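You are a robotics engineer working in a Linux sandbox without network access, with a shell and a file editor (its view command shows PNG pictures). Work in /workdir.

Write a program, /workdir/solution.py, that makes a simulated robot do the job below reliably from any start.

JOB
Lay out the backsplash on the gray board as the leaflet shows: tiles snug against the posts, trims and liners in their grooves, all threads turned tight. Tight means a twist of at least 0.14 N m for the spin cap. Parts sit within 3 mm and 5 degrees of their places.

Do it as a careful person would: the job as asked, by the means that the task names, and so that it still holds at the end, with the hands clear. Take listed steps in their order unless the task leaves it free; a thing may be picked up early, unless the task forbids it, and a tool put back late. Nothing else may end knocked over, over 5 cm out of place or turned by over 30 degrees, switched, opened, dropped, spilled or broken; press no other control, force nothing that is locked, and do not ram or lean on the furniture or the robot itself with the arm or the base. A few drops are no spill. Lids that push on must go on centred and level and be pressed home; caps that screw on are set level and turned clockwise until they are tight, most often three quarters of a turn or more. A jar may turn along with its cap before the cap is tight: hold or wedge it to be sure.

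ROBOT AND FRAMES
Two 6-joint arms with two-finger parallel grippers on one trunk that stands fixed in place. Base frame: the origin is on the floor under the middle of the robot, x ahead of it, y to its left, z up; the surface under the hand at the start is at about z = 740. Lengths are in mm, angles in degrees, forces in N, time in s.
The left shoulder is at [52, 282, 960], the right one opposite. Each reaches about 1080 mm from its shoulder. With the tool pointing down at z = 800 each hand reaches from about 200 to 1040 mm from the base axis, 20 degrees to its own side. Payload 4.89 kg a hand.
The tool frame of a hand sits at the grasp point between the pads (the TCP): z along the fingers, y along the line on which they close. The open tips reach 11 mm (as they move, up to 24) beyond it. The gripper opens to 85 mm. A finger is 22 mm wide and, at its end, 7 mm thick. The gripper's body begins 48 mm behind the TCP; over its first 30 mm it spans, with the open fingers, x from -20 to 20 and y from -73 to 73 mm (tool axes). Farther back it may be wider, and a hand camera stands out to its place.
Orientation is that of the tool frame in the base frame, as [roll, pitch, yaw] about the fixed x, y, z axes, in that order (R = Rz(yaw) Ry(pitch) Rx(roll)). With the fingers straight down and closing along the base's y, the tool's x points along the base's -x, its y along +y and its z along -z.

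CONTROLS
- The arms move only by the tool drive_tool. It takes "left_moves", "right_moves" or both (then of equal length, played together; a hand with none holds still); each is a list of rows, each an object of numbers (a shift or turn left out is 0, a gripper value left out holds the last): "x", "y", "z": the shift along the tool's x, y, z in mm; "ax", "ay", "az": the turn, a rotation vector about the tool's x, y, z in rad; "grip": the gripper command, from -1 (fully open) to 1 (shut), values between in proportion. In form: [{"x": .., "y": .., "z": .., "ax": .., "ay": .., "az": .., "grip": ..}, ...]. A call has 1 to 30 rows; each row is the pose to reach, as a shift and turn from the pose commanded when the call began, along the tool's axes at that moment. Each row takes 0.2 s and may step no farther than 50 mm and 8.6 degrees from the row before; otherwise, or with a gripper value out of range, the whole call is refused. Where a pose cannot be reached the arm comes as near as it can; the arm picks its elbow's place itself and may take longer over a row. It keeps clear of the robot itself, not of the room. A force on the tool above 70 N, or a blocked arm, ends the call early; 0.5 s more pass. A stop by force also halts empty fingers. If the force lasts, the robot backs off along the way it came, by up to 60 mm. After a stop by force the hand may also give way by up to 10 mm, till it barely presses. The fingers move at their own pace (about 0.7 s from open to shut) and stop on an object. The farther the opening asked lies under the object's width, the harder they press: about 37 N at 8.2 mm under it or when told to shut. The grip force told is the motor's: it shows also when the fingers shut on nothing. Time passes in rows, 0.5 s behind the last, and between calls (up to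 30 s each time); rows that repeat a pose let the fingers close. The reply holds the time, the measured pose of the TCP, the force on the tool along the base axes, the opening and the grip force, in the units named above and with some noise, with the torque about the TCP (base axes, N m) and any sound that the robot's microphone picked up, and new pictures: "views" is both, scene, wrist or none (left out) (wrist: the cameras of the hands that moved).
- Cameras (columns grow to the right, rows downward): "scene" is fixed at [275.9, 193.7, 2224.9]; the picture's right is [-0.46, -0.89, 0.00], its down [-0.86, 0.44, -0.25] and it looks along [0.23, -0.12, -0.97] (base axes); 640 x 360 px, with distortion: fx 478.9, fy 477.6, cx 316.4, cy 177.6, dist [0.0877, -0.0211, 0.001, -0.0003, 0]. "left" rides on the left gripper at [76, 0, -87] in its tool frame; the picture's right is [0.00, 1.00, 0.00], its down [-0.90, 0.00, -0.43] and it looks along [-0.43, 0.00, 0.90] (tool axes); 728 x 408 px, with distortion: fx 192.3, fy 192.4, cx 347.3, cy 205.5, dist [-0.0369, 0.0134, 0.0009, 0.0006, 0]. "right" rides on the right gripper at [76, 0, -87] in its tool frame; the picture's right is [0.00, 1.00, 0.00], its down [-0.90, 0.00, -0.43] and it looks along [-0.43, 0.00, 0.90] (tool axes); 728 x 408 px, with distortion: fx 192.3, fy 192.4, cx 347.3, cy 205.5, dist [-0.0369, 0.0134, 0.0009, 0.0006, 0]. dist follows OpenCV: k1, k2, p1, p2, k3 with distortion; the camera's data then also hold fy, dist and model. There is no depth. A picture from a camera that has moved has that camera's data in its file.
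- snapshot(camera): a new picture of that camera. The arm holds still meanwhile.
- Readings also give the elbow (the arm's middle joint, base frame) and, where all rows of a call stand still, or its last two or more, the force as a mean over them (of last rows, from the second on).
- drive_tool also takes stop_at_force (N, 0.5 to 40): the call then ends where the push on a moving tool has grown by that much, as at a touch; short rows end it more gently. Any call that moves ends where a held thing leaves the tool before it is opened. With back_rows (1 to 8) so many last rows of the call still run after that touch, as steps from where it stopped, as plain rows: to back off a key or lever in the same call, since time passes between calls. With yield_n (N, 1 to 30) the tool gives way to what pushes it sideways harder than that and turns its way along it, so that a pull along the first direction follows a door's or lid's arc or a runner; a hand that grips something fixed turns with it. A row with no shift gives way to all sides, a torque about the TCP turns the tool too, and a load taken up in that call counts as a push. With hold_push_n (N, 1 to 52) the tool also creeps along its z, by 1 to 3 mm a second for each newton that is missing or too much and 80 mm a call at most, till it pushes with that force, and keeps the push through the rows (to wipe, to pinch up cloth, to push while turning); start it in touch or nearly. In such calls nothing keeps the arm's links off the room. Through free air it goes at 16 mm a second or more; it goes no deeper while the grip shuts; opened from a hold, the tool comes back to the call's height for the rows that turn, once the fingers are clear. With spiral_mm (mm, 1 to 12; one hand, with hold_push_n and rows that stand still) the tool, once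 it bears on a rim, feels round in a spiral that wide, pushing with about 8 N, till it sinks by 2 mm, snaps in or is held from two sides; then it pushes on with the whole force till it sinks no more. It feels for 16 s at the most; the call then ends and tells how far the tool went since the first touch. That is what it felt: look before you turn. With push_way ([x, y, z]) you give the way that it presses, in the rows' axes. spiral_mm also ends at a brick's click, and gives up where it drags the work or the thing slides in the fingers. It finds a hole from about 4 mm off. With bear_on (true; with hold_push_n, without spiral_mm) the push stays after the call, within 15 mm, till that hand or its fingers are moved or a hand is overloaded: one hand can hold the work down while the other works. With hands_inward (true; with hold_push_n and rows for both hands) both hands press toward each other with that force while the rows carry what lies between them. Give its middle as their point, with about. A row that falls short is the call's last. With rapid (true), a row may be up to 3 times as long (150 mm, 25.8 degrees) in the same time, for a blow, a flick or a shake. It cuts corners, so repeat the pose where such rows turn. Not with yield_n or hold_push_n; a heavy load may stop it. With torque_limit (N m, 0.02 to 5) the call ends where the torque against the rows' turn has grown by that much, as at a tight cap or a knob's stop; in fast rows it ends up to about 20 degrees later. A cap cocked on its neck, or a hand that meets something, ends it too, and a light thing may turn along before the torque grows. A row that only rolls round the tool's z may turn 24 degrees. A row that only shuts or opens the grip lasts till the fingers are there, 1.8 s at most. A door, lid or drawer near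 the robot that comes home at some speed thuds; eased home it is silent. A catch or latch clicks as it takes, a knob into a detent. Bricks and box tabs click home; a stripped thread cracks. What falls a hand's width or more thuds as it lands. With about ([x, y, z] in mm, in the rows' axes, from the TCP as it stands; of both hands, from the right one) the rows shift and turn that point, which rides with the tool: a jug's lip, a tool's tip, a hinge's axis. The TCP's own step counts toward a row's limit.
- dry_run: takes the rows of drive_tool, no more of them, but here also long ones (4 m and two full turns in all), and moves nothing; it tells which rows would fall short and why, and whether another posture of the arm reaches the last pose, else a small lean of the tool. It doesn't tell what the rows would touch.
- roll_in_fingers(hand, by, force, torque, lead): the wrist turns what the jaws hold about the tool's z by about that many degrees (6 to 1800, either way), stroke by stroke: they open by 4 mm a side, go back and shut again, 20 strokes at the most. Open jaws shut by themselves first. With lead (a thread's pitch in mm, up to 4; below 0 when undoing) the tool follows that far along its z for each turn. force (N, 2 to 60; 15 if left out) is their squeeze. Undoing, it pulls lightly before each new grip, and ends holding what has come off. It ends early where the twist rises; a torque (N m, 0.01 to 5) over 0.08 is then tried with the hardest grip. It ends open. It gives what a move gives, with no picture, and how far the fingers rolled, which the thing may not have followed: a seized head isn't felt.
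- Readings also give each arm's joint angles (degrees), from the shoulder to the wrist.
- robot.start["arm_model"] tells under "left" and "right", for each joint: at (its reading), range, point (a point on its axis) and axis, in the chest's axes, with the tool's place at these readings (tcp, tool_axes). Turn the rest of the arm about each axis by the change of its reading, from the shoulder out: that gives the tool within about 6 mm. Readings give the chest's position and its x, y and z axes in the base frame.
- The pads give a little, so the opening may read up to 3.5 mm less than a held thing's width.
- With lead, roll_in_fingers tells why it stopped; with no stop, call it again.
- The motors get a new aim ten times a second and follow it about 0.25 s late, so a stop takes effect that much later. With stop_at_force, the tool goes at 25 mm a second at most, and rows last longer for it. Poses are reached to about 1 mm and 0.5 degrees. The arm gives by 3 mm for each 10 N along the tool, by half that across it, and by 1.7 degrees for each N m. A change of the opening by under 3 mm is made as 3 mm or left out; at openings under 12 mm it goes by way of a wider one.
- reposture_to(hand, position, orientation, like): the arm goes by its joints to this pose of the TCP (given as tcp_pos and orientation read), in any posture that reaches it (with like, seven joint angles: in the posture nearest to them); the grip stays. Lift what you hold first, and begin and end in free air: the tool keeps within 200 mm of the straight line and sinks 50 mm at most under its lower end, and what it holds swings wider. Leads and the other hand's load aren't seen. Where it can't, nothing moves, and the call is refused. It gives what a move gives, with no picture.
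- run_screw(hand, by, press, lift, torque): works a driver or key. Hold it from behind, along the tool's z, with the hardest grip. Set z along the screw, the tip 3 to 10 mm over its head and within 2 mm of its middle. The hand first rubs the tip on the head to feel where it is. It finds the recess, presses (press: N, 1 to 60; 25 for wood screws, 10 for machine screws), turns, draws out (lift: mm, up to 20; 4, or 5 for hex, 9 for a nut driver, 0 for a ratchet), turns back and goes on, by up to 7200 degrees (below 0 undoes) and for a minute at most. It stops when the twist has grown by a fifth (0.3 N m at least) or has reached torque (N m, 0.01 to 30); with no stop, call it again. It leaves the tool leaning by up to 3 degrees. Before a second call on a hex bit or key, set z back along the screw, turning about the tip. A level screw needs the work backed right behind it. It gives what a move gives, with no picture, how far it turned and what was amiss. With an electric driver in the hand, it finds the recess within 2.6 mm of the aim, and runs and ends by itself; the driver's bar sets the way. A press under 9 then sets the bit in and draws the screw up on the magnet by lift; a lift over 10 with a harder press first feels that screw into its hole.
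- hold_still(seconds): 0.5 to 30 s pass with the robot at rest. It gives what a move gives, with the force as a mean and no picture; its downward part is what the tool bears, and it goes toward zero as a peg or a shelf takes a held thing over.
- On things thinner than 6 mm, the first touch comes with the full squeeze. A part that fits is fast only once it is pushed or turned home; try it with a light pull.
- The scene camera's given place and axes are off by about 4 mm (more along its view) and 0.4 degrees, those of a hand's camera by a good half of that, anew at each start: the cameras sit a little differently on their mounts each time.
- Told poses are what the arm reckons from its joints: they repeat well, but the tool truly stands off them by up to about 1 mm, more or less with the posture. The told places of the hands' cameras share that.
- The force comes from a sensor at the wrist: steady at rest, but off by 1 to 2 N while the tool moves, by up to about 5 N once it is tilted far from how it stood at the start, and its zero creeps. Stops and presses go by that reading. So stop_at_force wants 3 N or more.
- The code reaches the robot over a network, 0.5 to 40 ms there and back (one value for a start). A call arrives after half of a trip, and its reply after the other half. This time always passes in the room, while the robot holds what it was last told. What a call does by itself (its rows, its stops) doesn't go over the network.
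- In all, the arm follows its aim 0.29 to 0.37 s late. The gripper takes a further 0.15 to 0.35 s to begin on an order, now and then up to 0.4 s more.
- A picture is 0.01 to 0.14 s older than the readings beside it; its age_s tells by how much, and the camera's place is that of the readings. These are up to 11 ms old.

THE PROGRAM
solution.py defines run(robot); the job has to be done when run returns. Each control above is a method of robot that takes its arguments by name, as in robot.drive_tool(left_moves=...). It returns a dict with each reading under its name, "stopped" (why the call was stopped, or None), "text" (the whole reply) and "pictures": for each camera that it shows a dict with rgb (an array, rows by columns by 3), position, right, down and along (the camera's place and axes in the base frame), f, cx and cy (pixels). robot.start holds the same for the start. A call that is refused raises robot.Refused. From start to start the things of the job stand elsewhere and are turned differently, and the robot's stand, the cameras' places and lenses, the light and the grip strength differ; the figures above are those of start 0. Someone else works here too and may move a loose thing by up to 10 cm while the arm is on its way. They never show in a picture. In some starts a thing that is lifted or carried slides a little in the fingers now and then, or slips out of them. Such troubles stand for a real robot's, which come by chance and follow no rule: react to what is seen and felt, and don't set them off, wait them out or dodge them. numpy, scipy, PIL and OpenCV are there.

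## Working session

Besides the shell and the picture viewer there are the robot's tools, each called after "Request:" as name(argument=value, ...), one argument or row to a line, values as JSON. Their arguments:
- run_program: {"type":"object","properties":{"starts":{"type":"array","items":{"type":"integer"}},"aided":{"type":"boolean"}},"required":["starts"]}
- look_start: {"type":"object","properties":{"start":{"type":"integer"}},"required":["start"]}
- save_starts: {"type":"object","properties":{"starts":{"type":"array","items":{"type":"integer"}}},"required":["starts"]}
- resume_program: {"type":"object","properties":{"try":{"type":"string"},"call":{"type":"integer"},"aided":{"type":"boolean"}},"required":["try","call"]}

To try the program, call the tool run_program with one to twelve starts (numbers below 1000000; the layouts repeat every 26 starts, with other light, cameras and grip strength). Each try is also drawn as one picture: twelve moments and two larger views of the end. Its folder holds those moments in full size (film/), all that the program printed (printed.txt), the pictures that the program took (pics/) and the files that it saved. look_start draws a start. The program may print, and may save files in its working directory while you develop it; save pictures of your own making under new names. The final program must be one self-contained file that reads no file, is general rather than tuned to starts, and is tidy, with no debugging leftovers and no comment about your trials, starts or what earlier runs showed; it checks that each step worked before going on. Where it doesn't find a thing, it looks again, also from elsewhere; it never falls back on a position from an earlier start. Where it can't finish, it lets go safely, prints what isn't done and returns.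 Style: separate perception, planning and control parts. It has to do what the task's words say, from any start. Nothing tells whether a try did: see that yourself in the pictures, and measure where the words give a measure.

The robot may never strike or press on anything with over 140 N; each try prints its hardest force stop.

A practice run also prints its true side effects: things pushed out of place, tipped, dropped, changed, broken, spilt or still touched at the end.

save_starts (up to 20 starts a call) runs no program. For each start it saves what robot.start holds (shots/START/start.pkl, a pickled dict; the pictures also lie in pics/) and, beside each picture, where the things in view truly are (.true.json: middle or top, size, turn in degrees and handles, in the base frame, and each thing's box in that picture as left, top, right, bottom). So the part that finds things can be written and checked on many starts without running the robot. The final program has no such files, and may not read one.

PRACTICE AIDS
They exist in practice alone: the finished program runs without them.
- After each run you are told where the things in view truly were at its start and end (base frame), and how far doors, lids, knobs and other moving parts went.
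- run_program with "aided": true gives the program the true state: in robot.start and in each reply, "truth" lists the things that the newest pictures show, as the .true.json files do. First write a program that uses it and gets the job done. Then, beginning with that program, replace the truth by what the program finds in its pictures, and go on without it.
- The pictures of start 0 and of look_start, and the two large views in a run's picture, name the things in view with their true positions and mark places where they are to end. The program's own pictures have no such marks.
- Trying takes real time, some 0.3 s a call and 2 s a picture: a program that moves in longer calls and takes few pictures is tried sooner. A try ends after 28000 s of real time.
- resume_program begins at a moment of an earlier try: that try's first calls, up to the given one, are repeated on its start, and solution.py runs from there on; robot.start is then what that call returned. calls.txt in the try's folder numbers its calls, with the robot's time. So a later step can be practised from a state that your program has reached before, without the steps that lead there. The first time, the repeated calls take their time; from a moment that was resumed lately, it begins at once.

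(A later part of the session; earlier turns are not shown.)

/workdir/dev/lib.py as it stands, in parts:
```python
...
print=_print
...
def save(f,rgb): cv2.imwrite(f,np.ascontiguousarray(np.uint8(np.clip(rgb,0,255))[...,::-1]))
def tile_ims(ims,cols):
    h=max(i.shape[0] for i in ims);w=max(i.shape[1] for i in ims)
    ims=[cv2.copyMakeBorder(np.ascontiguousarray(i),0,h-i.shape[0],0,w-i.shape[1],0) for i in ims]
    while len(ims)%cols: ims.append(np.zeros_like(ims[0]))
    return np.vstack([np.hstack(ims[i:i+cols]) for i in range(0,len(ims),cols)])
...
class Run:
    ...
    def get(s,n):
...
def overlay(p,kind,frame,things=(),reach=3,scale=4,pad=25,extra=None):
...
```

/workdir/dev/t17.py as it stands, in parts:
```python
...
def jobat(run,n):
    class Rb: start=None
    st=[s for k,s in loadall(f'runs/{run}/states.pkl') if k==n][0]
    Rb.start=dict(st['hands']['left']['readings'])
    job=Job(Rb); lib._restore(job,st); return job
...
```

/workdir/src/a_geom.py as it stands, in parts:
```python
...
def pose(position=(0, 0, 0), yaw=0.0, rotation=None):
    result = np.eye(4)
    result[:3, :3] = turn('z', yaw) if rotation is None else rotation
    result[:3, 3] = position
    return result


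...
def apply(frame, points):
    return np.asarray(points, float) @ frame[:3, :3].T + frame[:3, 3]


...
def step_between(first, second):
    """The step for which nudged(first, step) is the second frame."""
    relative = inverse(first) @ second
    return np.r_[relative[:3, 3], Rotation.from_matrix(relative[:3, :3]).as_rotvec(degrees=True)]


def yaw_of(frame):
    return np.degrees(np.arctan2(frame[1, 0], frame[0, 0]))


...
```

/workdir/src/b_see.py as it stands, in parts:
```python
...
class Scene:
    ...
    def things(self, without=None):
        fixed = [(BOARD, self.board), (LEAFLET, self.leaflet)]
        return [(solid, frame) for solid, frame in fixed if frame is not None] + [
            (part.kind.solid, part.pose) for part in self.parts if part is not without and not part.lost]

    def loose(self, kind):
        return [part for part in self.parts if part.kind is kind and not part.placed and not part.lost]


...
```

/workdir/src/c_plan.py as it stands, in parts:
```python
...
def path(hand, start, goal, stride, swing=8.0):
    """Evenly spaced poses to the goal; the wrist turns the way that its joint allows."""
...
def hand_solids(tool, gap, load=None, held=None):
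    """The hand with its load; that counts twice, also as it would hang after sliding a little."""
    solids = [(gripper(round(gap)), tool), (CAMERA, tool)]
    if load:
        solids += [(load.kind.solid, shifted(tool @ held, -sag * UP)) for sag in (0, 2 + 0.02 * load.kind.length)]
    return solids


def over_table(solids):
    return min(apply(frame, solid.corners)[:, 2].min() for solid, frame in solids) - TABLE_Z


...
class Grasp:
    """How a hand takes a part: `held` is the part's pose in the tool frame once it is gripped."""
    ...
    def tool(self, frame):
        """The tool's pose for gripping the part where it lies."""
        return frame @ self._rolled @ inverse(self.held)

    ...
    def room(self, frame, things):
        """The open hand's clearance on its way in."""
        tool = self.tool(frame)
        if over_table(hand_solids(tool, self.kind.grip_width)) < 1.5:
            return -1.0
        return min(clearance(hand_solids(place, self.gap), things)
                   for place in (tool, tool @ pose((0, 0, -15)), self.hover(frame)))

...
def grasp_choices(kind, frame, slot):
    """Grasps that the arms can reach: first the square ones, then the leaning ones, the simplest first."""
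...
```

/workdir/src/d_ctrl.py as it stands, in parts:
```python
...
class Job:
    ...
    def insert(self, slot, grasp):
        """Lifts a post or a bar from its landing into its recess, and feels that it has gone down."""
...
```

Request:
run_program(
  starts=[24,25,26,27,28,29,30,31,32,33,34,35],
  aided=true,
)

```text
start 24: the program ran to its end; ended at 1491 s after 916 calls; force stops 0; side effects: none; picture: runs/019_start24/film.png
truly, at the start (base frame, mm): leveling post middle [667.0, 342.0, 758.0], turned 153.0 degrees; leveling post middle [710.0, 419.0, 758.0], turned -1.0 degrees; leveling post middle [888.0, 320.0, 758.0], turned -144.0 degrees; teal glazed tile middle [631.0, 229.0, 746.0], turned -88.0 degrees; white glazed tile middle [640.0, -413.0, 746.0], turned -115.0 degrees; white glazed tile middle [504.0, 260.0, 746.0], turned -127.0 degrees; yellow glazed tile middle [639.0, -597.0, 746.0], turned -126.0 degrees; white glazed tile middle [779.0, 239.0, 746.0], turned -84.0 degrees; yellow glazed tile middle [469.0, -514.0, 746.0], turned 119.0 degrees; teal glazed tile middle [704.0, 210.0, 746.0], turned -90.0 degrees; teal glazed tile middle [790.0, -433.0, 746.0], turned -25.0 degrees; brass edge trim middle [785.0, -84.0, 752.0], turned -96.0 degrees; pencil liner middle [842.0, 52.0, 752.0], turned -91.0 degrees; short end trim middle [975.0, 190.0, 752.0], turned 127.0 degrees; pencil liner middle [845.0, -207.0, 752.0], turned -85.0 degrees; short end trim middle [846.0, -596.0, 752.0], turned -151.0 degrees
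truly, at the end (base frame, mm): teal glazed tile middle [603.0, 44.0, 758.0], turned -90.0 degrees; white glazed tile middle [603.0, -161.0, 758.0], turned -90.0 degrees; white glazed tile middle [603.0, -59.0, 758.0], turned 90.0 degrees; yellow glazed tile middle [657.0, -59.0, 758.0], turned -90.0 degrees; white glazed tile middle [657.0, 44.0, 758.0], turned -89.0 degrees; yellow glazed tile middle [604.0, -265.0, 758.0], turned -89.0 degrees; teal glazed tile middle [657.0, -265.0, 758.0], turned -90.0 degrees; teal glazed tile middle [657.0, -161.0, 758.0], turned 90.0 degrees; brass edge trim middle [570.0, -109.0, 761.0], turned -90.0 degrees; pencil liner middle [691.0, -8.0, 761.0], turned -90.0 degrees; short end trim middle [631.0, -323.0, 761.0], turned 0.0 degrees; pencil liner middle [692.0, -213.0, 761.0], turned -90.0 degrees; short end trim middle [630.0, 104.0, 761.0], turned 180.0 degrees; spin cap middle [630.0, -8.0, 778.0], turned 0.0 degrees; spin cap middle [630.0, -110.0, 778.0], turned -180.0 degrees; spin cap middle [630.0, -213.0, 778.0], turned 179.0 degrees
[427] back tile 4 (teal): the teal tile slipped out of the fingers
[762] long trim: the long trim slipped out of the fingers
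[916] Done.

start 25: the program ran to its end; ended at 1570 s after 967 calls; force stops 0; side effects: none; picture: runs/019_start25/film.png
truly, at the start (base frame, mm): leveling post middle [728.0, 376.0, 758.0], turned 82.0 degrees; leveling post middle [823.0, 446.0, 758.0], turned -11.0 degrees; leveling post middle [989.0, 500.0, 758.0], turned 128.0 degrees; teal glazed tile middle [726.0, 279.0, 746.0], turned -100.0 degrees; white glazed tile middle [794.0, -334.0, 746.0], turned -84.0 degrees; white glazed tile middle [604.0, 280.0, 746.0], turned -113.0 degrees; yellow glazed tile middle [722.0, -330.0, 746.0], turned -90.0 degrees; white glazed tile middle [879.0, 318.0, 746.0], turned 85.0 degrees; yellow glazed tile middle [522.0, -222.0, 746.0], turned -94.0 degrees; teal glazed tile middle [804.0, 310.0, 746.0], turned -90.0 degrees; teal glazed tile middle [902.0, -370.0, 746.0], turned -89.0 degrees; brass edge trim middle [866.0, -35.0, 752.0], turned -85.0 degrees; pencil liner middle [935.0, 114.0, 752.0], turned 88.0 degrees; short end trim middle [997.0, 387.0, 752.0], turned -163.0 degrees; pencil liner middle [962.0, -171.0, 752.0], turned -89.0 degrees; short end trim middle [1060.0, -351.0, 752.0], turned 100.0 degrees
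truly, at the end (base frame, mm): leveling post middle [730.0, -10.0, 767.0], turned 0.0 degrees; leveling post middle [730.0, -113.0, 767.0], turned 88.0 degrees; teal glazed tile middle [704.0, 144.0, 758.0], turned 88.0 degrees; white glazed tile middle [703.0, -61.0, 758.0], turned 90.0 degrees; white glazed tile middle [703.0, 41.0, 758.0], turned 90.0 degrees; yellow glazed tile middle [704.0, -165.0, 758.0], turned 91.0 degrees; white glazed tile middle [757.0, 144.0, 758.0], turned -89.0 degrees; yellow glazed tile middle [757.0, 41.0, 758.0], turned -90.0 degrees; teal glazed tile middle [757.0, -165.0, 758.0], turned -91.0 degrees; teal glazed tile middle [757.0, -61.0, 758.0], turned 90.0 degrees; brass edge trim middle [671.0, -11.0, 761.0], turned -90.0 degrees; pencil liner middle [792.0, 93.0, 761.0], turned 90.0 degrees; short end trim middle [730.0, 203.0, 761.0], turned -180.0 degrees; pencil liner middle [792.0, -112.0, 761.0], turned -90.0 degrees; short end trim middle [730.0, -223.0, 761.0], turned -180.0 degrees; spin cap middle [730.0, -113.0, 778.0], turned -4.0 degrees
[967] Done.

start 26: the program ran to its end; ended at 1358 s after 868 calls; force stops 0; side effects: none; picture: runs/019_start26/film.png
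truly, at the start (base frame, mm): leveling post middle [655.0, 512.0, 758.0], turned -70.0 degrees; leveling post middle [734.0, 496.0, 758.0], turned 127.0 degrees; leveling post middle [819.0, 488.0, 758.0], turned -54.0 degrees; teal glazed tile middle [672.0, 360.0, 746.0], turned -90.0 degrees; white glazed tile middle [748.0, -267.0, 746.0], turned 88.0 degrees; white glazed tile middle [496.0, 253.0, 746.0], turned 21.0 degrees; yellow glazed tile middle [676.0, -253.0, 746.0], turned -85.0 degrees; white glazed tile middle [842.0, 346.0, 746.0], turned 64.0 degrees; yellow glazed tile middle [614.0, -415.0, 746.0], turned 134.0 degrees; teal glazed tile middle [749.0, 355.0, 746.0], turned -82.0 degrees; teal glazed tile middle [891.0, -295.0, 746.0], turned -82.0 degrees; brass edge trim middle [822.0, 14.0, 752.0], turned -85.0 degrees; pencil liner middle [911.0, 141.0, 752.0], turned -99.0 degrees; short end trim middle [930.0, 453.0, 752.0], turned -168.0 degrees; pencil liner middle [901.0, -96.0, 752.0], turned -100.0 degrees; short end trim middle [1031.0, -158.0, 752.0], turned 11.0 degrees
truly, at the end (base frame, mm): leveling post middle [680.0, -63.0, 767.0], turned -90.0 degrees; leveling post middle [680.0, 143.0, 767.0], turned 89.0 degrees; leveling post middle [680.0, 40.0, 767.0], turned -91.0 degrees; teal glazed tile middle [653.0, 195.0, 758.0], turned 90.0 degrees; white glazed tile middle [653.0, -11.0, 758.0], turned 90.0 degrees; white glazed tile middle [653.0, 92.0, 758.0], turned -89.0 degrees; yellow glazed tile middle [654.0, -114.0, 758.0], turned 91.0 degrees; white glazed tile middle [706.0, 195.0, 758.0], turned -89.0 degrees; yellow glazed tile middle [707.0, 92.0, 758.0], turned -90.0 degrees; teal glazed tile middle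 [707.0, -114.0, 758.0], turned -90.0 degrees; teal glazed tile middle [707.0, -11.0, 758.0], turned 90.0 degrees; brass edge trim middle [620.0, 39.0, 761.0], turned -90.0 degrees; pencil liner middle [741.0, 142.0, 761.0], turned -90.0 degrees; short end trim middle [679.0, 253.0, 761.0], turned 180.0 degrees; pencil liner middle [741.0, -63.0, 761.0], turned -90.0 degrees; short end trim middle [681.0, -173.0, 761.0], turned 0.0 degrees
[868] Done.

start 27: the program ran to its end; ended at 1442 s after 871 calls; force stops 0; side effects: none; picture: runs/019_start27/film.png
truly, at the start (base frame, mm): leveling post middle [648.0, 418.0, 758.0], turned -78.0 degrees; leveling post middle [873.0, 442.0, 758.0], turned 108.0 degrees; leveling post middle [756.0, 437.0, 758.0], turned 92.0 degrees; teal glazed tile middle [672.0, 328.0, 746.0], turned -97.0 degrees; white glazed tile middle [747.0, -341.0, 746.0], turned -93.0 degrees; white glazed tile middle [541.0, 294.0, 746.0], turned 65.0 degrees; yellow glazed tile middle [676.0, -319.0, 746.0], turned -88.0 degrees; white glazed tile middle [845.0, 284.0, 746.0], turned -105.0 degrees; yellow glazed tile middle [471.0, -323.0, 746.0], turned -6.0 degrees; teal glazed tile middle [758.0, 328.0, 746.0], turned -90.0 degrees; teal glazed tile middle [833.0, -347.0, 746.0], turned -110.0 degrees; brass edge trim middle [804.0, -66.0, 752.0], turned -91.0 degrees; pencil liner middle [880.0, 109.0, 752.0], turned -106.0 degrees; short end trim middle [947.0, 279.0, 752.0], turned 139.0 degrees; pencil liner middle [895.0, -121.0, 752.0], turned 78.0 degrees; short end trim middle [786.0, -490.0, 752.0], turned -72.0 degrees
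truly, at the end (base frame, mm): leveling post middle [680.0, 92.0, 767.0], turned -90.0 degrees; leveling post middle [680.0, -10.0, 767.0], turned 90.0 degrees; teal glazed tile middle [653.0, 144.0, 758.0], turned 90.0 degrees; white glazed tile middle [653.0, -61.0, 758.0], turned 90.0 degrees; white glazed tile middle [653.0, 41.0, 758.0], turned -90.0 degrees; yellow glazed tile middle [653.0, -165.0, 758.0], turned 91.0 degrees; white glazed tile middle [707.0, 144.0, 758.0], turned 91.0 degrees; yellow glazed tile middle [707.0, 41.0, 758.0], turned 90.0 degrees; teal glazed tile middle [707.0, -165.0, 758.0], turned 90.0 degrees; teal glazed tile middle [707.0, -61.0, 758.0], turned -91.0 degrees; brass edge trim middle [621.0, -11.0, 761.0], turned -90.0 degrees; pencil liner middle [742.0, 92.0, 761.0], turned 90.0 degrees; short end trim middle [680.0, 203.0, 761.0], turned -180.0 degrees; pencil liner middle [742.0, -113.0, 761.0], turned 90.0 degrees; short end trim middle [680.0, -223.0, 761.0], turned 0.0 degrees; spin cap middle [680.0, 92.0, 778.0], turned -179.0 degrees
[871] Done.

start 28: the program ran to its end; ended at 1562 s after 977 calls; force stops 0; side effects: none; picture: runs/019_start28/film.png
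truly, at the start (base frame, mm): leveling post middle [651.0, 522.0, 758.0], turned 120.0 degrees; leveling post middle [798.0, 572.0, 758.0], turned 93.0 degrees; leveling post middle [898.0, 459.0, 758.0], turned -28.0 degrees; teal glazed tile middle [714.0, 401.0, 746.0], turned -85.0 degrees; white glazed tile middle [803.0, -281.0, 746.0], turned -101.0 degrees; white glazed tile middle [470.0, 306.0, 746.0], turned 73.0 degrees; yellow glazed tile middle [723.0, -246.0, 746.0], turned -94.0 degrees; white glazed tile middle [894.0, 359.0, 746.0], turned -109.0 degrees; yellow glazed tile middle [586.0, -228.0, 746.0], turned -82.0 degrees; teal glazed tile middle [791.0, 373.0, 746.0], turned -93.0 degrees; teal glazed tile middle [942.0, -266.0, 746.0], turned -84.0 degrees; brass edge trim middle [849.0, 26.0, 752.0], turned -88.0 degrees; pencil liner middle [900.0, 176.0, 752.0], turned -85.0 degrees; short end trim middle [967.0, 345.0, 752.0], turned -90.0 degrees; pencil liner middle [919.0, -80.0, 752.0], turned -87.0 degrees; short end trim middle [1024.0, -398.0, 752.0], turned -92.0 degrees
truly, at the end (base frame, mm): leveling post middle [730.0, 40.0, 767.0], turned 90.0 degrees; leveling post middle [730.0, 143.0, 767.0], turned 0.0 degrees; teal glazed tile middle [756.0, -114.0, 758.0], turned 89.0 degrees; white glazed tile middle [703.0, -11.0, 758.0], turned -90.0 degrees; white glazed tile middle [703.0, 91.0, 758.0], turned -90.0 degrees; yellow glazed tile middle [703.0, -114.0, 758.0], turned -89.0 degrees; white glazed tile middle [757.0, 194.0, 758.0], turned 90.0 degrees; yellow glazed tile middle [757.0, 91.0, 758.0], turned 90.0 degrees; teal glazed tile middle [704.0, 194.0, 758.0], turned 89.0 degrees; teal glazed tile middle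 [757.0, -11.0, 758.0], turned 90.0 degrees; brass edge trim middle [670.0, 39.0, 761.0], turned -90.0 degrees; pencil liner middle [791.0, 143.0, 761.0], turned -90.0 degrees; short end trim middle [730.0, 253.0, 761.0], turned 180.0 degrees; pencil liner middle [791.0, -64.0, 761.0], turned -90.0 degrees; short end trim middle [730.0, -173.0, 761.0], turned 0.0 degrees; spin cap middle [730.0, 143.0, 778.0], turned 0.0 degrees
[134] right post: the post slipped out of the fingers
[155] right post: the post is not where it was
[977] Done.

start 29: the program ran to its end; ended at 919 s after 611 calls; force stops 0; side effects: none; picture: runs/019_start29/film.png
truly, at the start (base frame, mm): leveling post middle [586.0, 511.0, 758.0], turned 156.0 degrees; leveling post middle [775.0, 455.0, 758.0], turned -108.0 degrees; leveling post middle [694.0, 482.0, 758.0], turned 166.0 degrees; teal glazed tile middle [616.0, 359.0, 746.0], turned -67.0 degrees; white glazed tile middle [675.0, -314.0, 746.0], turned -75.0 degrees; white glazed tile middle [385.0, 305.0, 746.0], turned 123.0 degrees; yellow glazed tile middle [543.0, -241.0, 746.0], turned -164.0 degrees; white glazed tile middle [783.0, 344.0, 746.0], turned 97.0 degrees; yellow glazed tile middle [413.0, -338.0, 746.0], turned -39.0 degrees; teal glazed tile middle [702.0, 368.0, 746.0], turned -90.0 degrees; teal glazed tile middle [771.0, -272.0, 746.0], turned -96.0 degrees; brass edge trim middle [771.0, 32.0, 752.0], turned -94.0 degrees; pencil liner middle [849.0, 160.0, 752.0], turned -96.0 degrees; short end trim middle [897.0, 386.0, 752.0], turned -41.0 degrees; pencil liner middle [841.0, -63.0, 752.0], turned -86.0 degrees; short end trim middle [880.0, -315.0, 752.0], turned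 -71.0 degrees
truly, at the end (base frame, mm): leveling post middle [630.0, -63.0, 767.0], turned 90.0 degrees; leveling post middle [629.0, 143.0, 768.0], turned -90.0 degrees; leveling post middle [629.0, 40.0, 768.0], turned 180.0 degrees; teal glazed tile middle [603.0, 195.0, 758.0], turned -90.0 degrees; white glazed tile middle [603.0, -12.0, 758.0], turned 90.0 degrees; white glazed tile middle [603.0, 92.0, 758.0], turned 90.0 degrees; yellow glazed tile middle [604.0, -115.0, 758.0], turned -90.0 degrees; white glazed tile middle [655.0, 195.0, 758.0], turned 91.0 degrees; yellow glazed tile middle [656.0, 92.0, 758.0], turned 90.0 degrees; teal glazed tile middle [656.0, -12.0, 758.0], turned 90.0 degrees; teal glazed tile middle [755.0, -222.0, 752.0], turned -98.0 degrees; brass edge trim middle [772.0, 33.0, 752.0], turned -94.0 degrees; pencil liner middle [849.0, 160.0, 752.0], turned -96.0 degrees; short end trim middle [897.0, 386.0, 752.0], turned -41.0 degrees; pencil liner middle [841.0, -63.0, 752.0], turned -86.0 degrees; short end trim middle [880.0, -315.0, 752.0], turned -71.0 degrees
[390] back tile 3 (teal): the teal tile slipped out of the fingers
[415] back tile 3 (teal): the teal tile slipped out of the fingers
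[461] back tile 4 (teal): no teal tile can be gripped
[476] back tile 4 (teal): no teal tile can be gripped
[488] back tile 4 (teal): no teal tile can be gripped
[500] back tile 4 (teal): no teal tile can be gripped
[512] back tile 4 (teal): no teal tile can be gripped
[524] back tile 4 (teal): no teal tile can be gripped
[536] back tile 4 (teal): no teal tile can be gripped
[548] back tile 4 (teal): no teal tile can be gripped
[560] back tile 4 (teal): no teal tile can be gripped
[572] back tile 4 (teal): no teal tile can be gripped
[584] back tile 4 (teal): no teal tile can be gripped
[596] back tile 4 (teal): no teal tile can be gripped
[608] Giving up: the back tile 4 (teal) could not be fitted
[611] Not done: back tile 4 (teal), left spin cap, middle spin cap, right spin cap, left short trim, right short trim, long trim, left liner, right liner

start 30: the program ran to its end; ended at 1544 s after 933 calls; force stops 0; side effects: none; picture: runs/019_start30/film.png
truly, at the start (base frame, mm): leveling post middle [539.0, 524.0, 758.0], turned -174.0 degrees; leveling post middle [660.0, 538.0, 758.0], turned 149.0 degrees; leveling post middle [948.0, 505.0, 758.0], turned 46.0 degrees; teal glazed tile middle [633.0, 385.0, 746.0], turned -89.0 degrees; white glazed tile middle [693.0, -294.0, 746.0], turned -85.0 degrees; white glazed tile middle [505.0, 418.0, 746.0], turned 146.0 degrees; yellow glazed tile middle [600.0, -276.0, 746.0], turned -75.0 degrees; white glazed tile middle [812.0, 370.0, 746.0], turned -123.0 degrees; yellow glazed tile middle [465.0, -175.0, 746.0], turned -143.0 degrees; teal glazed tile middle [704.0, 393.0, 746.0], turned -95.0 degrees; teal glazed tile middle [792.0, -277.0, 746.0], turned -177.0 degrees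; brass edge trim middle [782.0, 11.0, 752.0], turned -87.0 degrees; pencil liner middle [843.0, 160.0, 752.0], turned -100.0 degrees; short end trim middle [841.0, 478.0, 752.0], turned 2.0 degrees; pencil liner middle [868.0, -58.0, 752.0], turned -94.0 degrees; short end trim middle [847.0, -435.0, 752.0], turned 108.0 degrees
truly, at the end (base frame, mm): leveling post middle [630.0, 143.0, 767.0], turned 179.0 degrees; leveling post middle [630.0, 40.0, 767.0], turned 89.0 degrees; teal glazed tile middle [604.0, 195.0, 758.0], turned 89.0 degrees; white glazed tile middle [603.0, -11.0, 758.0], turned 90.0 degrees; white glazed tile middle [603.0, 92.0, 758.0], turned 90.0 degrees; yellow glazed tile middle [657.0, 92.0, 758.0], turned 90.0 degrees; white glazed tile middle [657.0, 195.0, 758.0], turned 90.0 degrees; yellow glazed tile middle [603.0, -115.0, 758.0], turned -89.0 degrees; teal glazed tile middle [657.0, -114.0, 758.0], turned 89.0 degrees; teal glazed tile middle [657.0, -11.0, 758.0], turned -90.0 degrees; brass edge trim middle [571.0, 39.0, 761.0], turned -90.0 degrees; pencil liner middle [692.0, 142.0, 761.0], turned 90.0 degrees; short end trim middle [631.0, 253.0, 761.0], turned 0.0 degrees; pencil liner middle [692.0, -63.0, 761.0], turned -90.0 degrees; short end trim middle [630.0, -173.0, 761.0], turned -180.0 degrees; spin cap middle [630.0, 40.0, 778.0], turned 1.0 degrees
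[55] left post: the post slipped out of the fingers
[149] right post: the post slipped out of the fingers
[391] back tile 2 (yellow): the yellow tile slipped out of the fingers
[933] Done.

start 31: the program ran to its end; ended at 1448 s after 929 calls; force stops 0; side effects: none; picture: runs/019_start31/film.png
truly, at the start (base frame, mm): leveling post middle [638.0, 390.0, 758.0], turned -119.0 degrees; leveling post middle [809.0, 529.0, 758.0], turned 20.0 degrees; leveling post middle [882.0, 506.0, 758.0], turned -69.0 degrees; teal glazed tile middle [727.0, 333.0, 746.0], turned -99.0 degrees; white glazed tile middle [805.0, -253.0, 746.0], turned -79.0 degrees; white glazed tile middle [508.0, 316.0, 746.0], turned 173.0 degrees; yellow glazed tile middle [722.0, -257.0, 746.0], turned -83.0 degrees; white glazed tile middle [882.0, 380.0, 746.0], turned -91.0 degrees; yellow glazed tile middle [563.0, -273.0, 746.0], turned 98.0 degrees; teal glazed tile middle [804.0, 375.0, 746.0], turned -88.0 degrees; teal glazed tile middle [880.0, -309.0, 746.0], turned -90.0 degrees; brass edge trim middle [851.0, 22.0, 752.0], turned -88.0 degrees; pencil liner middle [949.0, 166.0, 752.0], turned 100.0 degrees; short end trim middle [1012.0, 361.0, 752.0], turned 154.0 degrees; pencil liner middle [952.0, -102.0, 752.0], turned -95.0 degrees; short end trim middle [1026.0, -286.0, 752.0], turned -106.0 degrees
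truly, at the end (base frame, mm): leveling post middle [730.0, -62.0, 768.0], turned 0.0 degrees; leveling post middle [730.0, 40.0, 767.0], turned -90.0 degrees; teal glazed tile middle [704.0, 194.0, 758.0], turned 89.0 degrees; white glazed tile middle [703.0, -11.0, 758.0], turned 90.0 degrees; white glazed tile middle [703.0, 91.0, 758.0], turned 90.0 degrees; yellow glazed tile middle [703.0, -114.0, 758.0], turned 90.0 degrees; white glazed tile middle [757.0, 194.0, 758.0], turned 90.0 degrees; yellow glazed tile middle [756.0, 91.0, 758.0], turned -90.0 degrees; teal glazed tile middle [757.0, -114.0, 758.0], turned 90.0 degrees; teal glazed tile middle [757.0, -11.0, 758.0], turned 90.0 degrees; brass edge trim middle [670.0, 39.0, 761.0], turned -90.0 degrees; pencil liner middle [791.0, 142.0, 761.0], turned 90.0 degrees; short end trim middle [730.0, 253.0, 761.0], turned 180.0 degrees; pencil liner middle [791.0, -63.0, 761.0], turned -90.0 degrees; short end trim middle [730.0, -173.0, 761.0], turned 180.0 degrees; spin cap middle [730.0, 143.0, 778.0], turned 178.0 degrees
[929] Done.

start 32: the program ran to its end; ended at 1483 s after 886 calls; force stops 0; side effects: none; picture: runs/019_start32/film.png
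truly, at the start (base frame, mm): leveling post middle [619.0, 499.0, 758.0], turned -143.0 degrees; leveling post middle [792.0, 579.0, 758.0], turned -107.0 degrees; leveling post middle [787.0, 477.0, 758.0], turned -61.0 degrees; teal glazed tile middle [683.0, 382.0, 746.0], turned -97.0 degrees; white glazed tile middle [751.0, -278.0, 746.0], turned -91.0 degrees; white glazed tile middle [503.0, 270.0, 746.0], turned -82.0 degrees; yellow glazed tile middle [633.0, -258.0, 746.0], turned -91.0 degrees; white glazed tile middle [863.0, 358.0, 746.0], turned -87.0 degrees; yellow glazed tile middle [546.0, -274.0, 746.0], turned 73.0 degrees; teal glazed tile middle [765.0, 372.0, 746.0], turned -82.0 degrees; teal glazed tile middle [951.0, -212.0, 746.0], turned 23.0 degrees; brass edge trim middle [799.0, 75.0, 752.0], turned -92.0 degrees; pencil liner middle [903.0, 183.0, 752.0], turned 83.0 degrees; short end trim middle [1012.0, 383.0, 752.0], turned 160.0 degrees; pencil liner middle [927.0, -39.0, 752.0], turned -88.0 degrees; short end trim middle [936.0, -367.0, 752.0], turned 88.0 degrees
truly, at the end (base frame, mm): leveling post middle [680.0, 40.0, 767.0], turned 179.0 degrees; leveling post middle [680.0, -63.0, 767.0], turned -91.0 degrees; teal glazed tile middle [653.0, 194.0, 758.0], turned 90.0 degrees; white glazed tile middle [653.0, -11.0, 758.0], turned -90.0 degrees; white glazed tile middle [653.0, 91.0, 758.0], turned -90.0 degrees; yellow glazed tile middle [653.0, -115.0, 758.0], turned -89.0 degrees; white glazed tile middle [706.0, 194.0, 758.0], turned 91.0 degrees; yellow glazed tile middle [707.0, 91.0, 758.0], turned 90.0 degrees; teal glazed tile middle [707.0, -114.0, 758.0], turned -90.0 degrees; teal glazed tile middle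 [707.0, -11.0, 758.0], turned 90.0 degrees; brass edge trim middle [620.0, 39.0, 761.0], turned -90.0 degrees; pencil liner middle [741.0, 144.0, 761.0], turned 90.0 degrees; short end trim middle [680.0, 253.0, 761.0], turned 180.0 degrees; pencil liner middle [741.0, -62.0, 761.0], turned -90.0 degrees; short end trim middle [680.0, -173.0, 761.0], turned -180.0 degrees; spin cap middle [680.0, -63.0, 778.0], turned -180.0 degrees
[886] Done.

start 33: the program ran to its end; ended at 1540 s after 976 calls; force stops 0; side effects: none; picture: runs/019_start33/film.png
truly, at the start (base frame, mm): leveling post middle [849.0, 520.0, 758.0], turned 171.0 degrees; leveling post middle [742.0, 431.0, 758.0], turned 168.0 degrees; leveling post middle [768.0, 511.0, 758.0], turned -58.0 degrees; teal glazed tile middle [728.0, 277.0, 746.0], turned -93.0 degrees; white glazed tile middle [804.0, -318.0, 746.0], turned -85.0 degrees; white glazed tile middle [530.0, 217.0, 746.0], turned 57.0 degrees; yellow glazed tile middle [720.0, -427.0, 746.0], turned -100.0 degrees; white glazed tile middle [888.0, 320.0, 746.0], turned -82.0 degrees; yellow glazed tile middle [485.0, -291.0, 746.0], turned -165.0 degrees; teal glazed tile middle [804.0, 332.0, 746.0], turned -84.0 degrees; teal glazed tile middle [902.0, -282.0, 746.0], turned 173.0 degrees; brass edge trim middle [868.0, -29.0, 752.0], turned -86.0 degrees; pencil liner middle [940.0, 141.0, 752.0], turned -105.0 degrees; short end trim middle [1006.0, 275.0, 752.0], turned 13.0 degrees; pencil liner middle [942.0, -81.0, 752.0], turned -95.0 degrees; short end trim middle [1042.0, -383.0, 752.0], turned -20.0 degrees
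truly, at the end (base frame, mm): teal glazed tile middle [703.0, 144.0, 758.0], turned 90.0 degrees; white glazed tile middle [703.0, -61.0, 758.0], turned 90.0 degrees; white glazed tile middle [703.0, 41.0, 758.0], turned -90.0 degrees; yellow glazed tile middle [757.0, 41.0, 758.0], turned 90.0 degrees; white glazed tile middle [757.0, 144.0, 758.0], turned -89.0 degrees; yellow glazed tile middle [703.0, -164.0, 758.0], turned -89.0 degrees; teal glazed tile middle [756.0, -164.0, 758.0], turned -91.0 degrees; teal glazed tile middle [757.0, -61.0, 758.0], turned -90.0 degrees; brass edge trim middle [670.0, -11.0, 761.0], turned -90.0 degrees; pencil liner middle [792.0, 93.0, 761.0], turned 90.0 degrees; short end trim middle [730.0, 204.0, 761.0], turned 0.0 degrees; pencil liner middle [792.0, -113.0, 761.0], turned -90.0 degrees; short end trim middle [730.0, -224.0, 761.0], turned 0.0 degrees; spin cap middle [730.0, 92.0, 778.0], turned -1.0 degrees; spin cap middle [730.0, -112.0, 778.0], turned -2.0 degrees; spin cap middle [730.0, -10.0, 778.0], turned -1.0 degrees
[112] middle post: the post is not where it was
[976] Done.

start 34: the program ran to its end; ended at 1456 s after 918 calls; force stops 0; side effects: none; picture: runs/019_start34/film.png
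truly, at the start (base frame, mm): leveling post middle [777.0, 432.0, 758.0], turned -156.0 degrees; leveling post middle [735.0, 524.0, 758.0], turned 1.0 degrees; leveling post middle [862.0, 499.0, 758.0], turned -68.0 degrees; teal glazed tile middle [612.0, 453.0, 746.0], turned -68.0 degrees; white glazed tile middle [801.0, -285.0, 746.0], turned -93.0 degrees; white glazed tile middle [496.0, 252.0, 746.0], turned -170.0 degrees; yellow glazed tile middle [700.0, -254.0, 746.0], turned -104.0 degrees; white glazed tile middle [897.0, 395.0, 746.0], turned -99.0 degrees; yellow glazed tile middle [491.0, -277.0, 746.0], turned -178.0 degrees; teal glazed tile middle [717.0, 330.0, 746.0], turned -96.0 degrees; teal glazed tile middle [900.0, -383.0, 746.0], turned 115.0 degrees; brass edge trim middle [852.0, 24.0, 752.0], turned -90.0 degrees; pencil liner middle [918.0, 150.0, 752.0], turned -97.0 degrees; short end trim middle [1012.0, 379.0, 752.0], turned -96.0 degrees; pencil liner middle [925.0, -71.0, 752.0], turned -96.0 degrees; short end trim middle [1033.0, -327.0, 752.0], turned 68.0 degrees
truly, at the end (base frame, mm): leveling post middle [730.0, -63.0, 767.0], turned -1.0 degrees; leveling post middle [730.0, 40.0, 767.0], turned -91.0 degrees; teal glazed tile middle [757.0, -114.0, 758.0], turned -90.0 degrees; white glazed tile middle [703.0, -11.0, 758.0], turned -90.0 degrees; white glazed tile middle [703.0, 92.0, 758.0], turned 90.0 degrees; yellow glazed tile middle [704.0, -115.0, 758.0], turned -89.0 degrees; white glazed tile middle [757.0, 195.0, 758.0], turned 90.0 degrees; yellow glazed tile middle [757.0, 91.0, 758.0], turned -90.0 degrees; teal glazed tile middle [703.0, 194.0, 758.0], turned 90.0 degrees; teal glazed tile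 middle [757.0, -11.0, 758.0], turned -90.0 degrees; brass edge trim middle [670.0, 40.0, 761.0], turned -90.0 degrees; pencil liner middle [791.0, 142.0, 761.0], turned -90.0 degrees; short end trim middle [730.0, 253.0, 761.0], turned -180.0 degrees; pencil liner middle [792.0, -63.0, 761.0], turned -90.0 degrees; short end trim middle [730.0, -173.0, 761.0], turned 0.0 degrees; spin cap middle [730.0, -63.0, 778.0], turned 0.0 degrees
[918] Done.

start 35: the program ran to its end; ended at 2240 s after 1448 calls; force stops 0; side effects: none; picture: runs/019_start35/film.png
truly, at the start (base frame, mm): leveling post middle [662.0, 460.0, 758.0], turned -106.0 degrees; leveling post middle [801.0, 462.0, 758.0], turned 17.0 degrees; leveling post middle [903.0, 450.0, 758.0], turned -24.0 degrees; teal glazed tile middle [731.0, 377.0, 746.0], turned -85.0 degrees; white glazed tile middle [809.0, -259.0, 746.0], turned -101.0 degrees; white glazed tile middle [530.0, 302.0, 746.0], turned 123.0 degrees; yellow glazed tile middle [715.0, -322.0, 746.0], turned -106.0 degrees; white glazed tile middle [915.0, 348.0, 746.0], turned 89.0 degrees; yellow glazed tile middle [577.0, -298.0, 746.0], turned 152.0 degrees; teal glazed tile middle [828.0, 369.0, 746.0], turned -75.0 degrees; teal glazed tile middle [917.0, -282.0, 746.0], turned 90.0 degrees; brass edge trim middle [864.0, 26.0, 752.0], turned -94.0 degrees; pencil liner middle [935.0, 160.0, 752.0], turned -90.0 degrees; short end trim middle [1016.0, 416.0, 752.0], turned -136.0 degrees; pencil liner middle [911.0, -103.0, 752.0], turned -87.0 degrees; short end trim middle [1068.0, -354.0, 752.0], turned -17.0 degrees
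truly, at the end (base frame, mm): leveling post middle [730.0, -63.0, 767.0], turned 0.0 degrees; teal glazed tile middle [704.0, 194.0, 758.0], turned 89.0 degrees; white glazed tile middle [704.0, -11.0, 758.0], turned -91.0 degrees; white glazed tile middle [704.0, 91.0, 758.0], turned 91.0 degrees; yellow glazed tile middle [703.0, -114.0, 758.0], turned -90.0 degrees; white glazed tile middle [757.0, 194.0, 758.0], turned -90.0 degrees; yellow glazed tile middle [757.0, 91.0, 758.0], turned -90.0 degrees; teal glazed tile middle [756.0, -114.0, 758.0], turned -90.0 degrees; teal glazed tile middle [757.0, -11.0, 758.0], turned -90.0 degrees; brass edge trim middle [670.0, 39.0, 761.0], turned -90.0 degrees; pencil liner middle [791.0, 143.0, 761.0], turned -90.0 degrees; short end trim middle [730.0, 253.0, 761.0], turned -180.0 degrees; pencil liner middle [792.0, -62.0, 761.0], turned -90.0 degrees; short end trim middle [731.0, -174.0, 761.0], turned 0.0 degrees; spin cap middle [730.0, 143.0, 778.0], turned 0.0 degrees; spin cap middle [731.0, 40.0, 778.0], turned 178.0 degrees
[429] back tile 4 (teal): the teal tile slipped out of the fingers
[445] back tile 4 (teal): no teal tile can be gripped
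[1448] Done.
```

```bash
cd /workdir; grep -v "{'Done.': 1}" tmp/s1.txt | cut -c1-420; wc -l tmp/s1.txt; pgrep -f stress.py; awk -F'[[ ]' '$2>=380 && $2<=480' runs/019_start29/log.txt | grep -v "align\|confirm\|fit_held\|audit" | cut -c1-190; echo; awk -F'[[ ]' '$2>=425 && $2<=600' runs/019_start35/log.txt | grep -v "align\|confirm\|fit_held\|audit\|gripped\|lowered" | cut -c1-190 | head -40
```

```text
66 67s 396 {'left short trim: no free way for the left hand': 24, 'reach 823 73 rise/set_aside': 1, 'reach 829 73 rise/set_aside': 1, 'reach 836 73 rise/set_aside': 48, 'reach 836 73 rise/recover': 48, 'GIVE UP the left short trim could not be fitted': 1, 'reach 835 73 finish/<module>': 1, 'reach 834 73 finish/<module>': 1, 'reach 833 73 finish/<module>': 1, 'reach 832 73 finish/<module>': 1, 'reach 831 73 finish/<mo
51 tmp/s1.txt
5237
[381 547] take teal tile right [ 768.12 -272.97  740.  ] 83 gap 72 height 2.0 lean 0 T[2.9 1.  0. ] y0.5 t0
[387 555] gripped 50.0 [-0.21 -0.72  0.2  -0.5  -0.   -0.32] [ 0.  -0.6  1.3]
[390 559] STOP stopped in row 5 (right hand): the held thing left the tool; the commanded pose is now the measured one
[390 559] !! back tile 3 (teal): the teal tile slipped out of the fingers
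[393 562] == back tile 3 (teal)
[400 573] traced teal tile (array([ 751.72, -222.4 ,  746.24]), 14, np.float64(0.99)) T[1.8 0.7 0.1] y-0.3 t15
[404 582] == back tile 3 (teal)
[411 595] take teal tile left [700.56 366.49 740.  ] 89 gap 72 height 2.0 lean 0 T[1.4 1.5 0. ] y0.6 t0
[414 600] gripped 50.0 [-0.59  0.3   0.04  0.2  -0.1   0.02] [0.8 0.5 0.9]
[415 601] STOP stopped in row 2 (left hand): the held thing left the tool; the commanded pose is now the measured one
[415 601] !! back tile 3 (teal): the teal tile slipped out of the fingers
[418 604] == back tile 3 (teal)
[425 615] traced teal tile (array([699.  , 365.87, 739.42]), 0, np.float64(1.0)) T[1.  1.1 0. ] y-0.2 t0
[425 615] == back tile 3 (teal)
[430 622] take teal tile left [699.16 365.94 740.  ] 89 gap 72 height 2.0 lean 0 T[0.8 1.1 0. ] y-0.3 t0
[433 627] gripped 50.0 [-0.23  0.19  0.54 -0.   -0.4   0.28] [ 0.8 -0.4  0.2]
[439 637] held [ 0.84 -0.97 -0.18  0.03 -0.02 -0.18] T[1.7 0.4 0.6] y-0.2 t1
[445 645] lowered [-0.06 -0.7  -0.17 -0.03  0.28 -0.45] [ 0.6 -0.8  0.3] [0.07 0.08 0.01]
[450 651] inspect 0.95 [ -0.14 -17.19  -0.19  -0.38  -0.42   0.26] T[2.  0.6 0.3] y-0.2 t0
[450 651] == back tile 3 (teal)
[457 664] pushed [-0.96 -0.14 -0.59 -0.3  -0.1  -0.3 ] [2.3 0.9 0.5]
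[461 667] inspect 0.95 [ 0.07  0.44 -0.01  0.11  0.26  0.12] T[1.5 0.3 0.2] y-0.0 t0
[461 667] == back tile 4 (teal)
[461 667] !! back tile 4 (teal): no teal tile can be gripped
[464 670] == back tile 4 (teal)
[472 686] traced teal tile (array([ 751.68, -222.26,  745.39]), 16, np.float64(1.0)) T[1.7 0.5 0.9] y-0.0 t15
[476 695] == back tile 4 (teal)
[476 695] !! back tile 4 (teal): no teal tile can be gripped
[478 698] == back tile 4 (teal)

[429 641] STOP stopped in row 17 (left hand): the held thing left the tool; the commanded pose is now the measured one
[429 641] !! back tile 4 (teal): the teal tile slipped out of the fingers
[432 644] == back tile 4 (teal)
[440 661] traced teal tile (array([793.6 , -46.53, 759.62]), 20, np.float64(0.96)) T[ 0.3 -0.4  0.8] y-0.1 t19
[445 673] == back tile 4 (teal)
[447 687] == back tile 4 (teal)
[455 704] traced teal tile (array([793.7 , -46.34, 759.84]), 20, np.float64(0.96)) T[ 0.2 -0.6  0.5] y-0.1 t19
[460 717] == back tile 4 (teal)
[466 742] take teal tile right [793.65 -46.48 759.62] 88 gap 72 height 5.03 lean 25 T[ 0.3 -0.5  0.7] y-0.3 t19
[480 763] == back tile 4 (teal)
[485 767] take teal tile right [ 798.9  -270.03  740.  ] 89 gap 72 height 2.0 lean 0 T[0.1 0.  0. ] y0.2 t0
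[492 776] held [ 0.15  0.38 -0.19  0.   -0.24  0.1 ] T[-0.2  0.1 -0.2] y-0.3 t0
[504 790] inspect 0.89 [  0.89 -18.37  -0.28  -0.04  -0.75  -0.04] T[-0.4 -0.2  0.1] y0.1 t0
[504 790] == back tile 4 (teal)
[511 803] pushed [-0.05  0.   -0.14 -0.5   0.1  -0.02] [ 1.2 -0.1  0.2]
[515 807] inspect 0.97 [-0.2   0.36  0.05 -0.95  0.4  -0.08] T[-0.6 -0.2 -0.3] y0.1 t0
[520 817] == left spin cap
[526 829] take spin cap right [ 850.6  -386.94  740.  ] -4 gap 43 height 8.0 lean 0 
[534 843] held [ 0.16 -0.06 -0.02 -0.   -0.02  0.04] 
[541 860] stroke 200 [0.37 0.21 4.92] [ 0.11 -0.01  0.02] 20.4
[545 872] stroke 200 [ 0.27 -0.09  4.32] [ 0.04 -0.01  0.03] 20.4
[550 884] stroke 200 [0.17 0.31 2.42] [ 0.02 -0.03  0.03] 20.4
[554 898] stroke 196 [0.37 0.21 1.82] [ 0.11 -0.01  0.02] 20.4
[559 911] stroke 180 [0.47 0.31 0.32] [0.01 0.01 0.04] 20.4
[565 926] tight? [0.09 0.   0.66] -0.08 20.4
[570 930] inspect 0.93 [ 0.7  -0.11 -0.16 -0.14  0.01 -2.19] 
[570 930] == middle spin cap
[575 938] take spin cap right [ 770.5  -494.23  740.  ] 77 gap 43 height 8.0 lean 0 
[582 950] held [-0.39 -0.12  0.02  0.01  0.02  2.19] 
[596 972] stroke 125 [-0.02  0.02  6.02] [0.16 0.04 0.03] 20.4
[600 985] stroke 180 [-0.12 -0.08  5.02] [-0.05 -0.02  0.03] 20.4
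```

View /workdir/runs/019_start29/film.png

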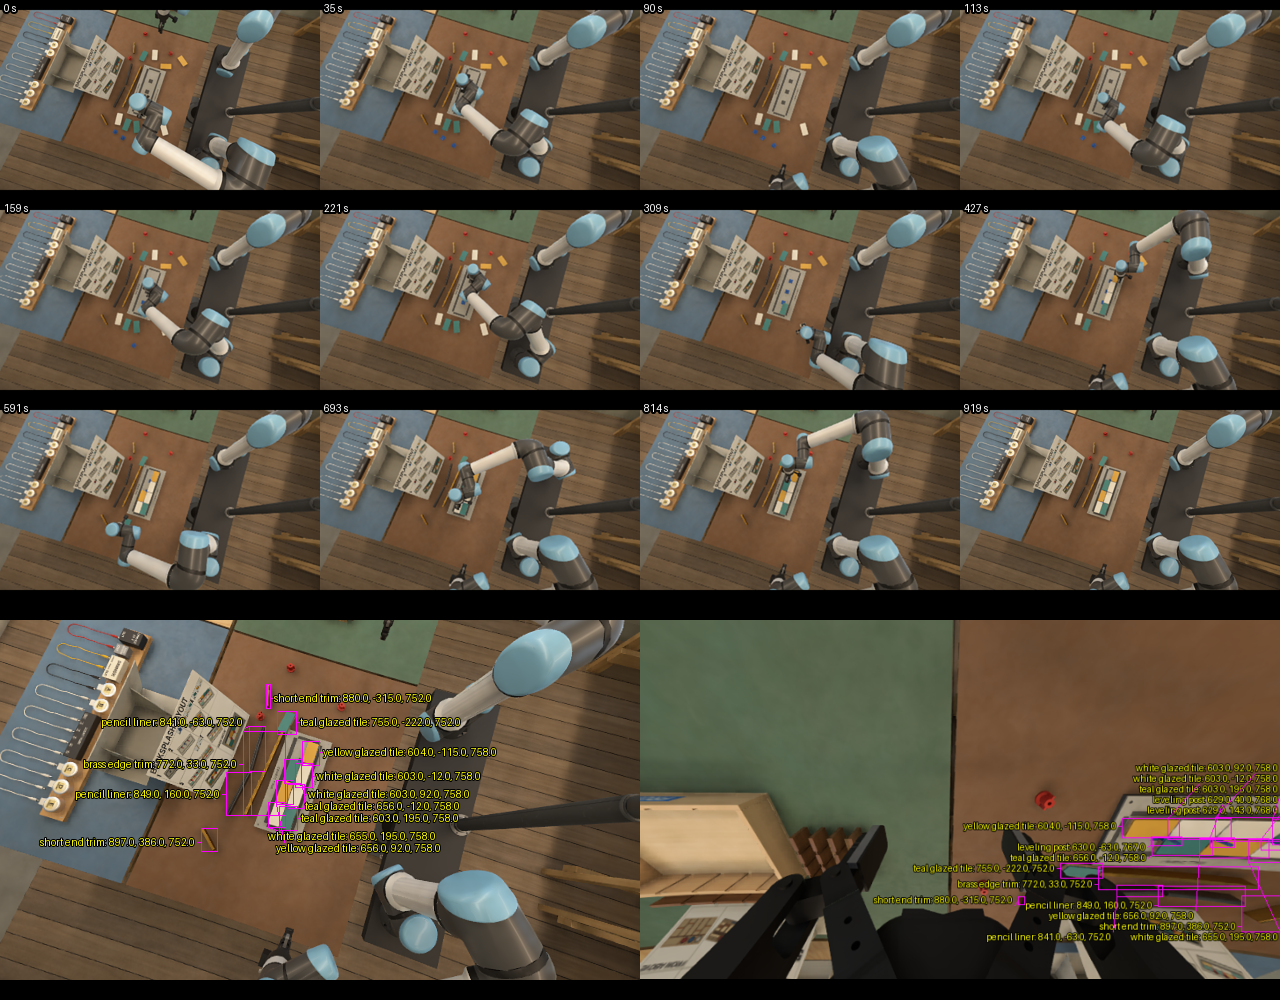

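```bash
cd /workdir && cat > /tmp/q.py <<'EOF'
import sys; sys.path.insert(0,'dev')
from t17 import *
job=jobat('019_start29',476); slot=job.slots[10]; part=job.scene.loose(slot.kind)[0]; th=job.scene.things(part)
print(part.pose.round(2), step_between(pose(part.pose[:3,3],yaw_of(part.pose)),part.pose)); print(apply(part.pose,part.kind.solid.corners)[:,2].min())
k=0
for _,hand,ch in grasp_choices(part.kind,part.pose,slot):
    g=Grasp(hand,part.kind,*ch,14); t=g.tool(part.pose)
    k+=1
    if k<14: print(hand,ch,round(over_table(hand_solids(t,50)),1),round(over_table(hand_solids(t,64)),1),round(g.room(part.pose,th),1))
R=Run('019_start29'); ims=[]
for n in [n for n in sorted(R.looks) if 464<n<473][:3]:
    p,sc=R.get(n); ims.append(overlay(p,part.kind,part.pose,th,scale=3,pad=50))
save('tmp/a.png',tile_ims(ims,3))
EOF
python3 /tmp/q.py; grep "==\|!!" runs/019_start35/log.txt | awk '{$1="";$2=""; print}' | uniq -c | tail -22; tail -3 tmp/s1.txt | cut -c1-200
```

```text
[[   0.14   -0.95    0.27  751.68]
 [   0.99    0.13   -0.04 -222.26]
 [   0.      0.27    0.96  745.37]
 [   0.      0.      0.      1.  ]] [ 0.    0.    0.   15.89 -0.04  0.01]
738.4963907767939
right (2, 0, 0, 0, 0) -1.5 -0.4 -1.0
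right (2, 180, 0, 0, 0) -1.5 -0.4 -1.0
right (2, 0, -10, 0, 0) -1.5 -0.4 -1.0
right (2, 0, 10, 0, 0) -1.5 -0.4 -1.0
right (2, 180, -10, 0, 0) -1.5 -0.4 -1.0
right (2, 180, 10, 0, 0) -1.5 -0.4 -1.0
right (2, 0, -20, 0, 0) -1.5 -0.4 -1.0
right (2, 0, 20, 0, 0) -1.5 -0.4 -1.0
right (2, 180, -20, 0, 0) -1.5 -0.4 -1.0
right (2, 180, 20, 0, 0) -1.5 -0.4 -1.0
right (2, 0, 0, -8, 0) -1.5 -0.4 -1.0
right (2, 0, 0, 8, 0) -1.5 -0.4 -1.0
right (2, 180, 0, 8, 0) -1.5 -0.4 -1.0
      2   == right post
      2   == front tile 1 (teal)
      2   == front tile 2 (white)
      2   == front tile 3 (white)
      2   == front tile 4 (yellow)
      2   == back tile 1 (white)
      2   == back tile 2 (yellow)
      2   == back tile 3 (teal)
      1   == back tile 4 (teal)
      1   !! back tile 4 (teal): the teal tile slipped out of the fingers
      2   == back tile 4 (teal)
      1   !! back tile 4 (teal): no teal tile can be gripped
      4   == back tile 4 (teal)
      1   == left spin cap
      1   == middle spin cap
      2   == right spin cap
      3   == left short trim
      3   == right short trim
      2   == long trim
      2   == left liner
     20   == right liner
      1   !! Done.
72 29s 470 {'Done.': 1}
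73 36s 463 {'Done.': 1}
74 33s 488 {'Done.': 1}
```

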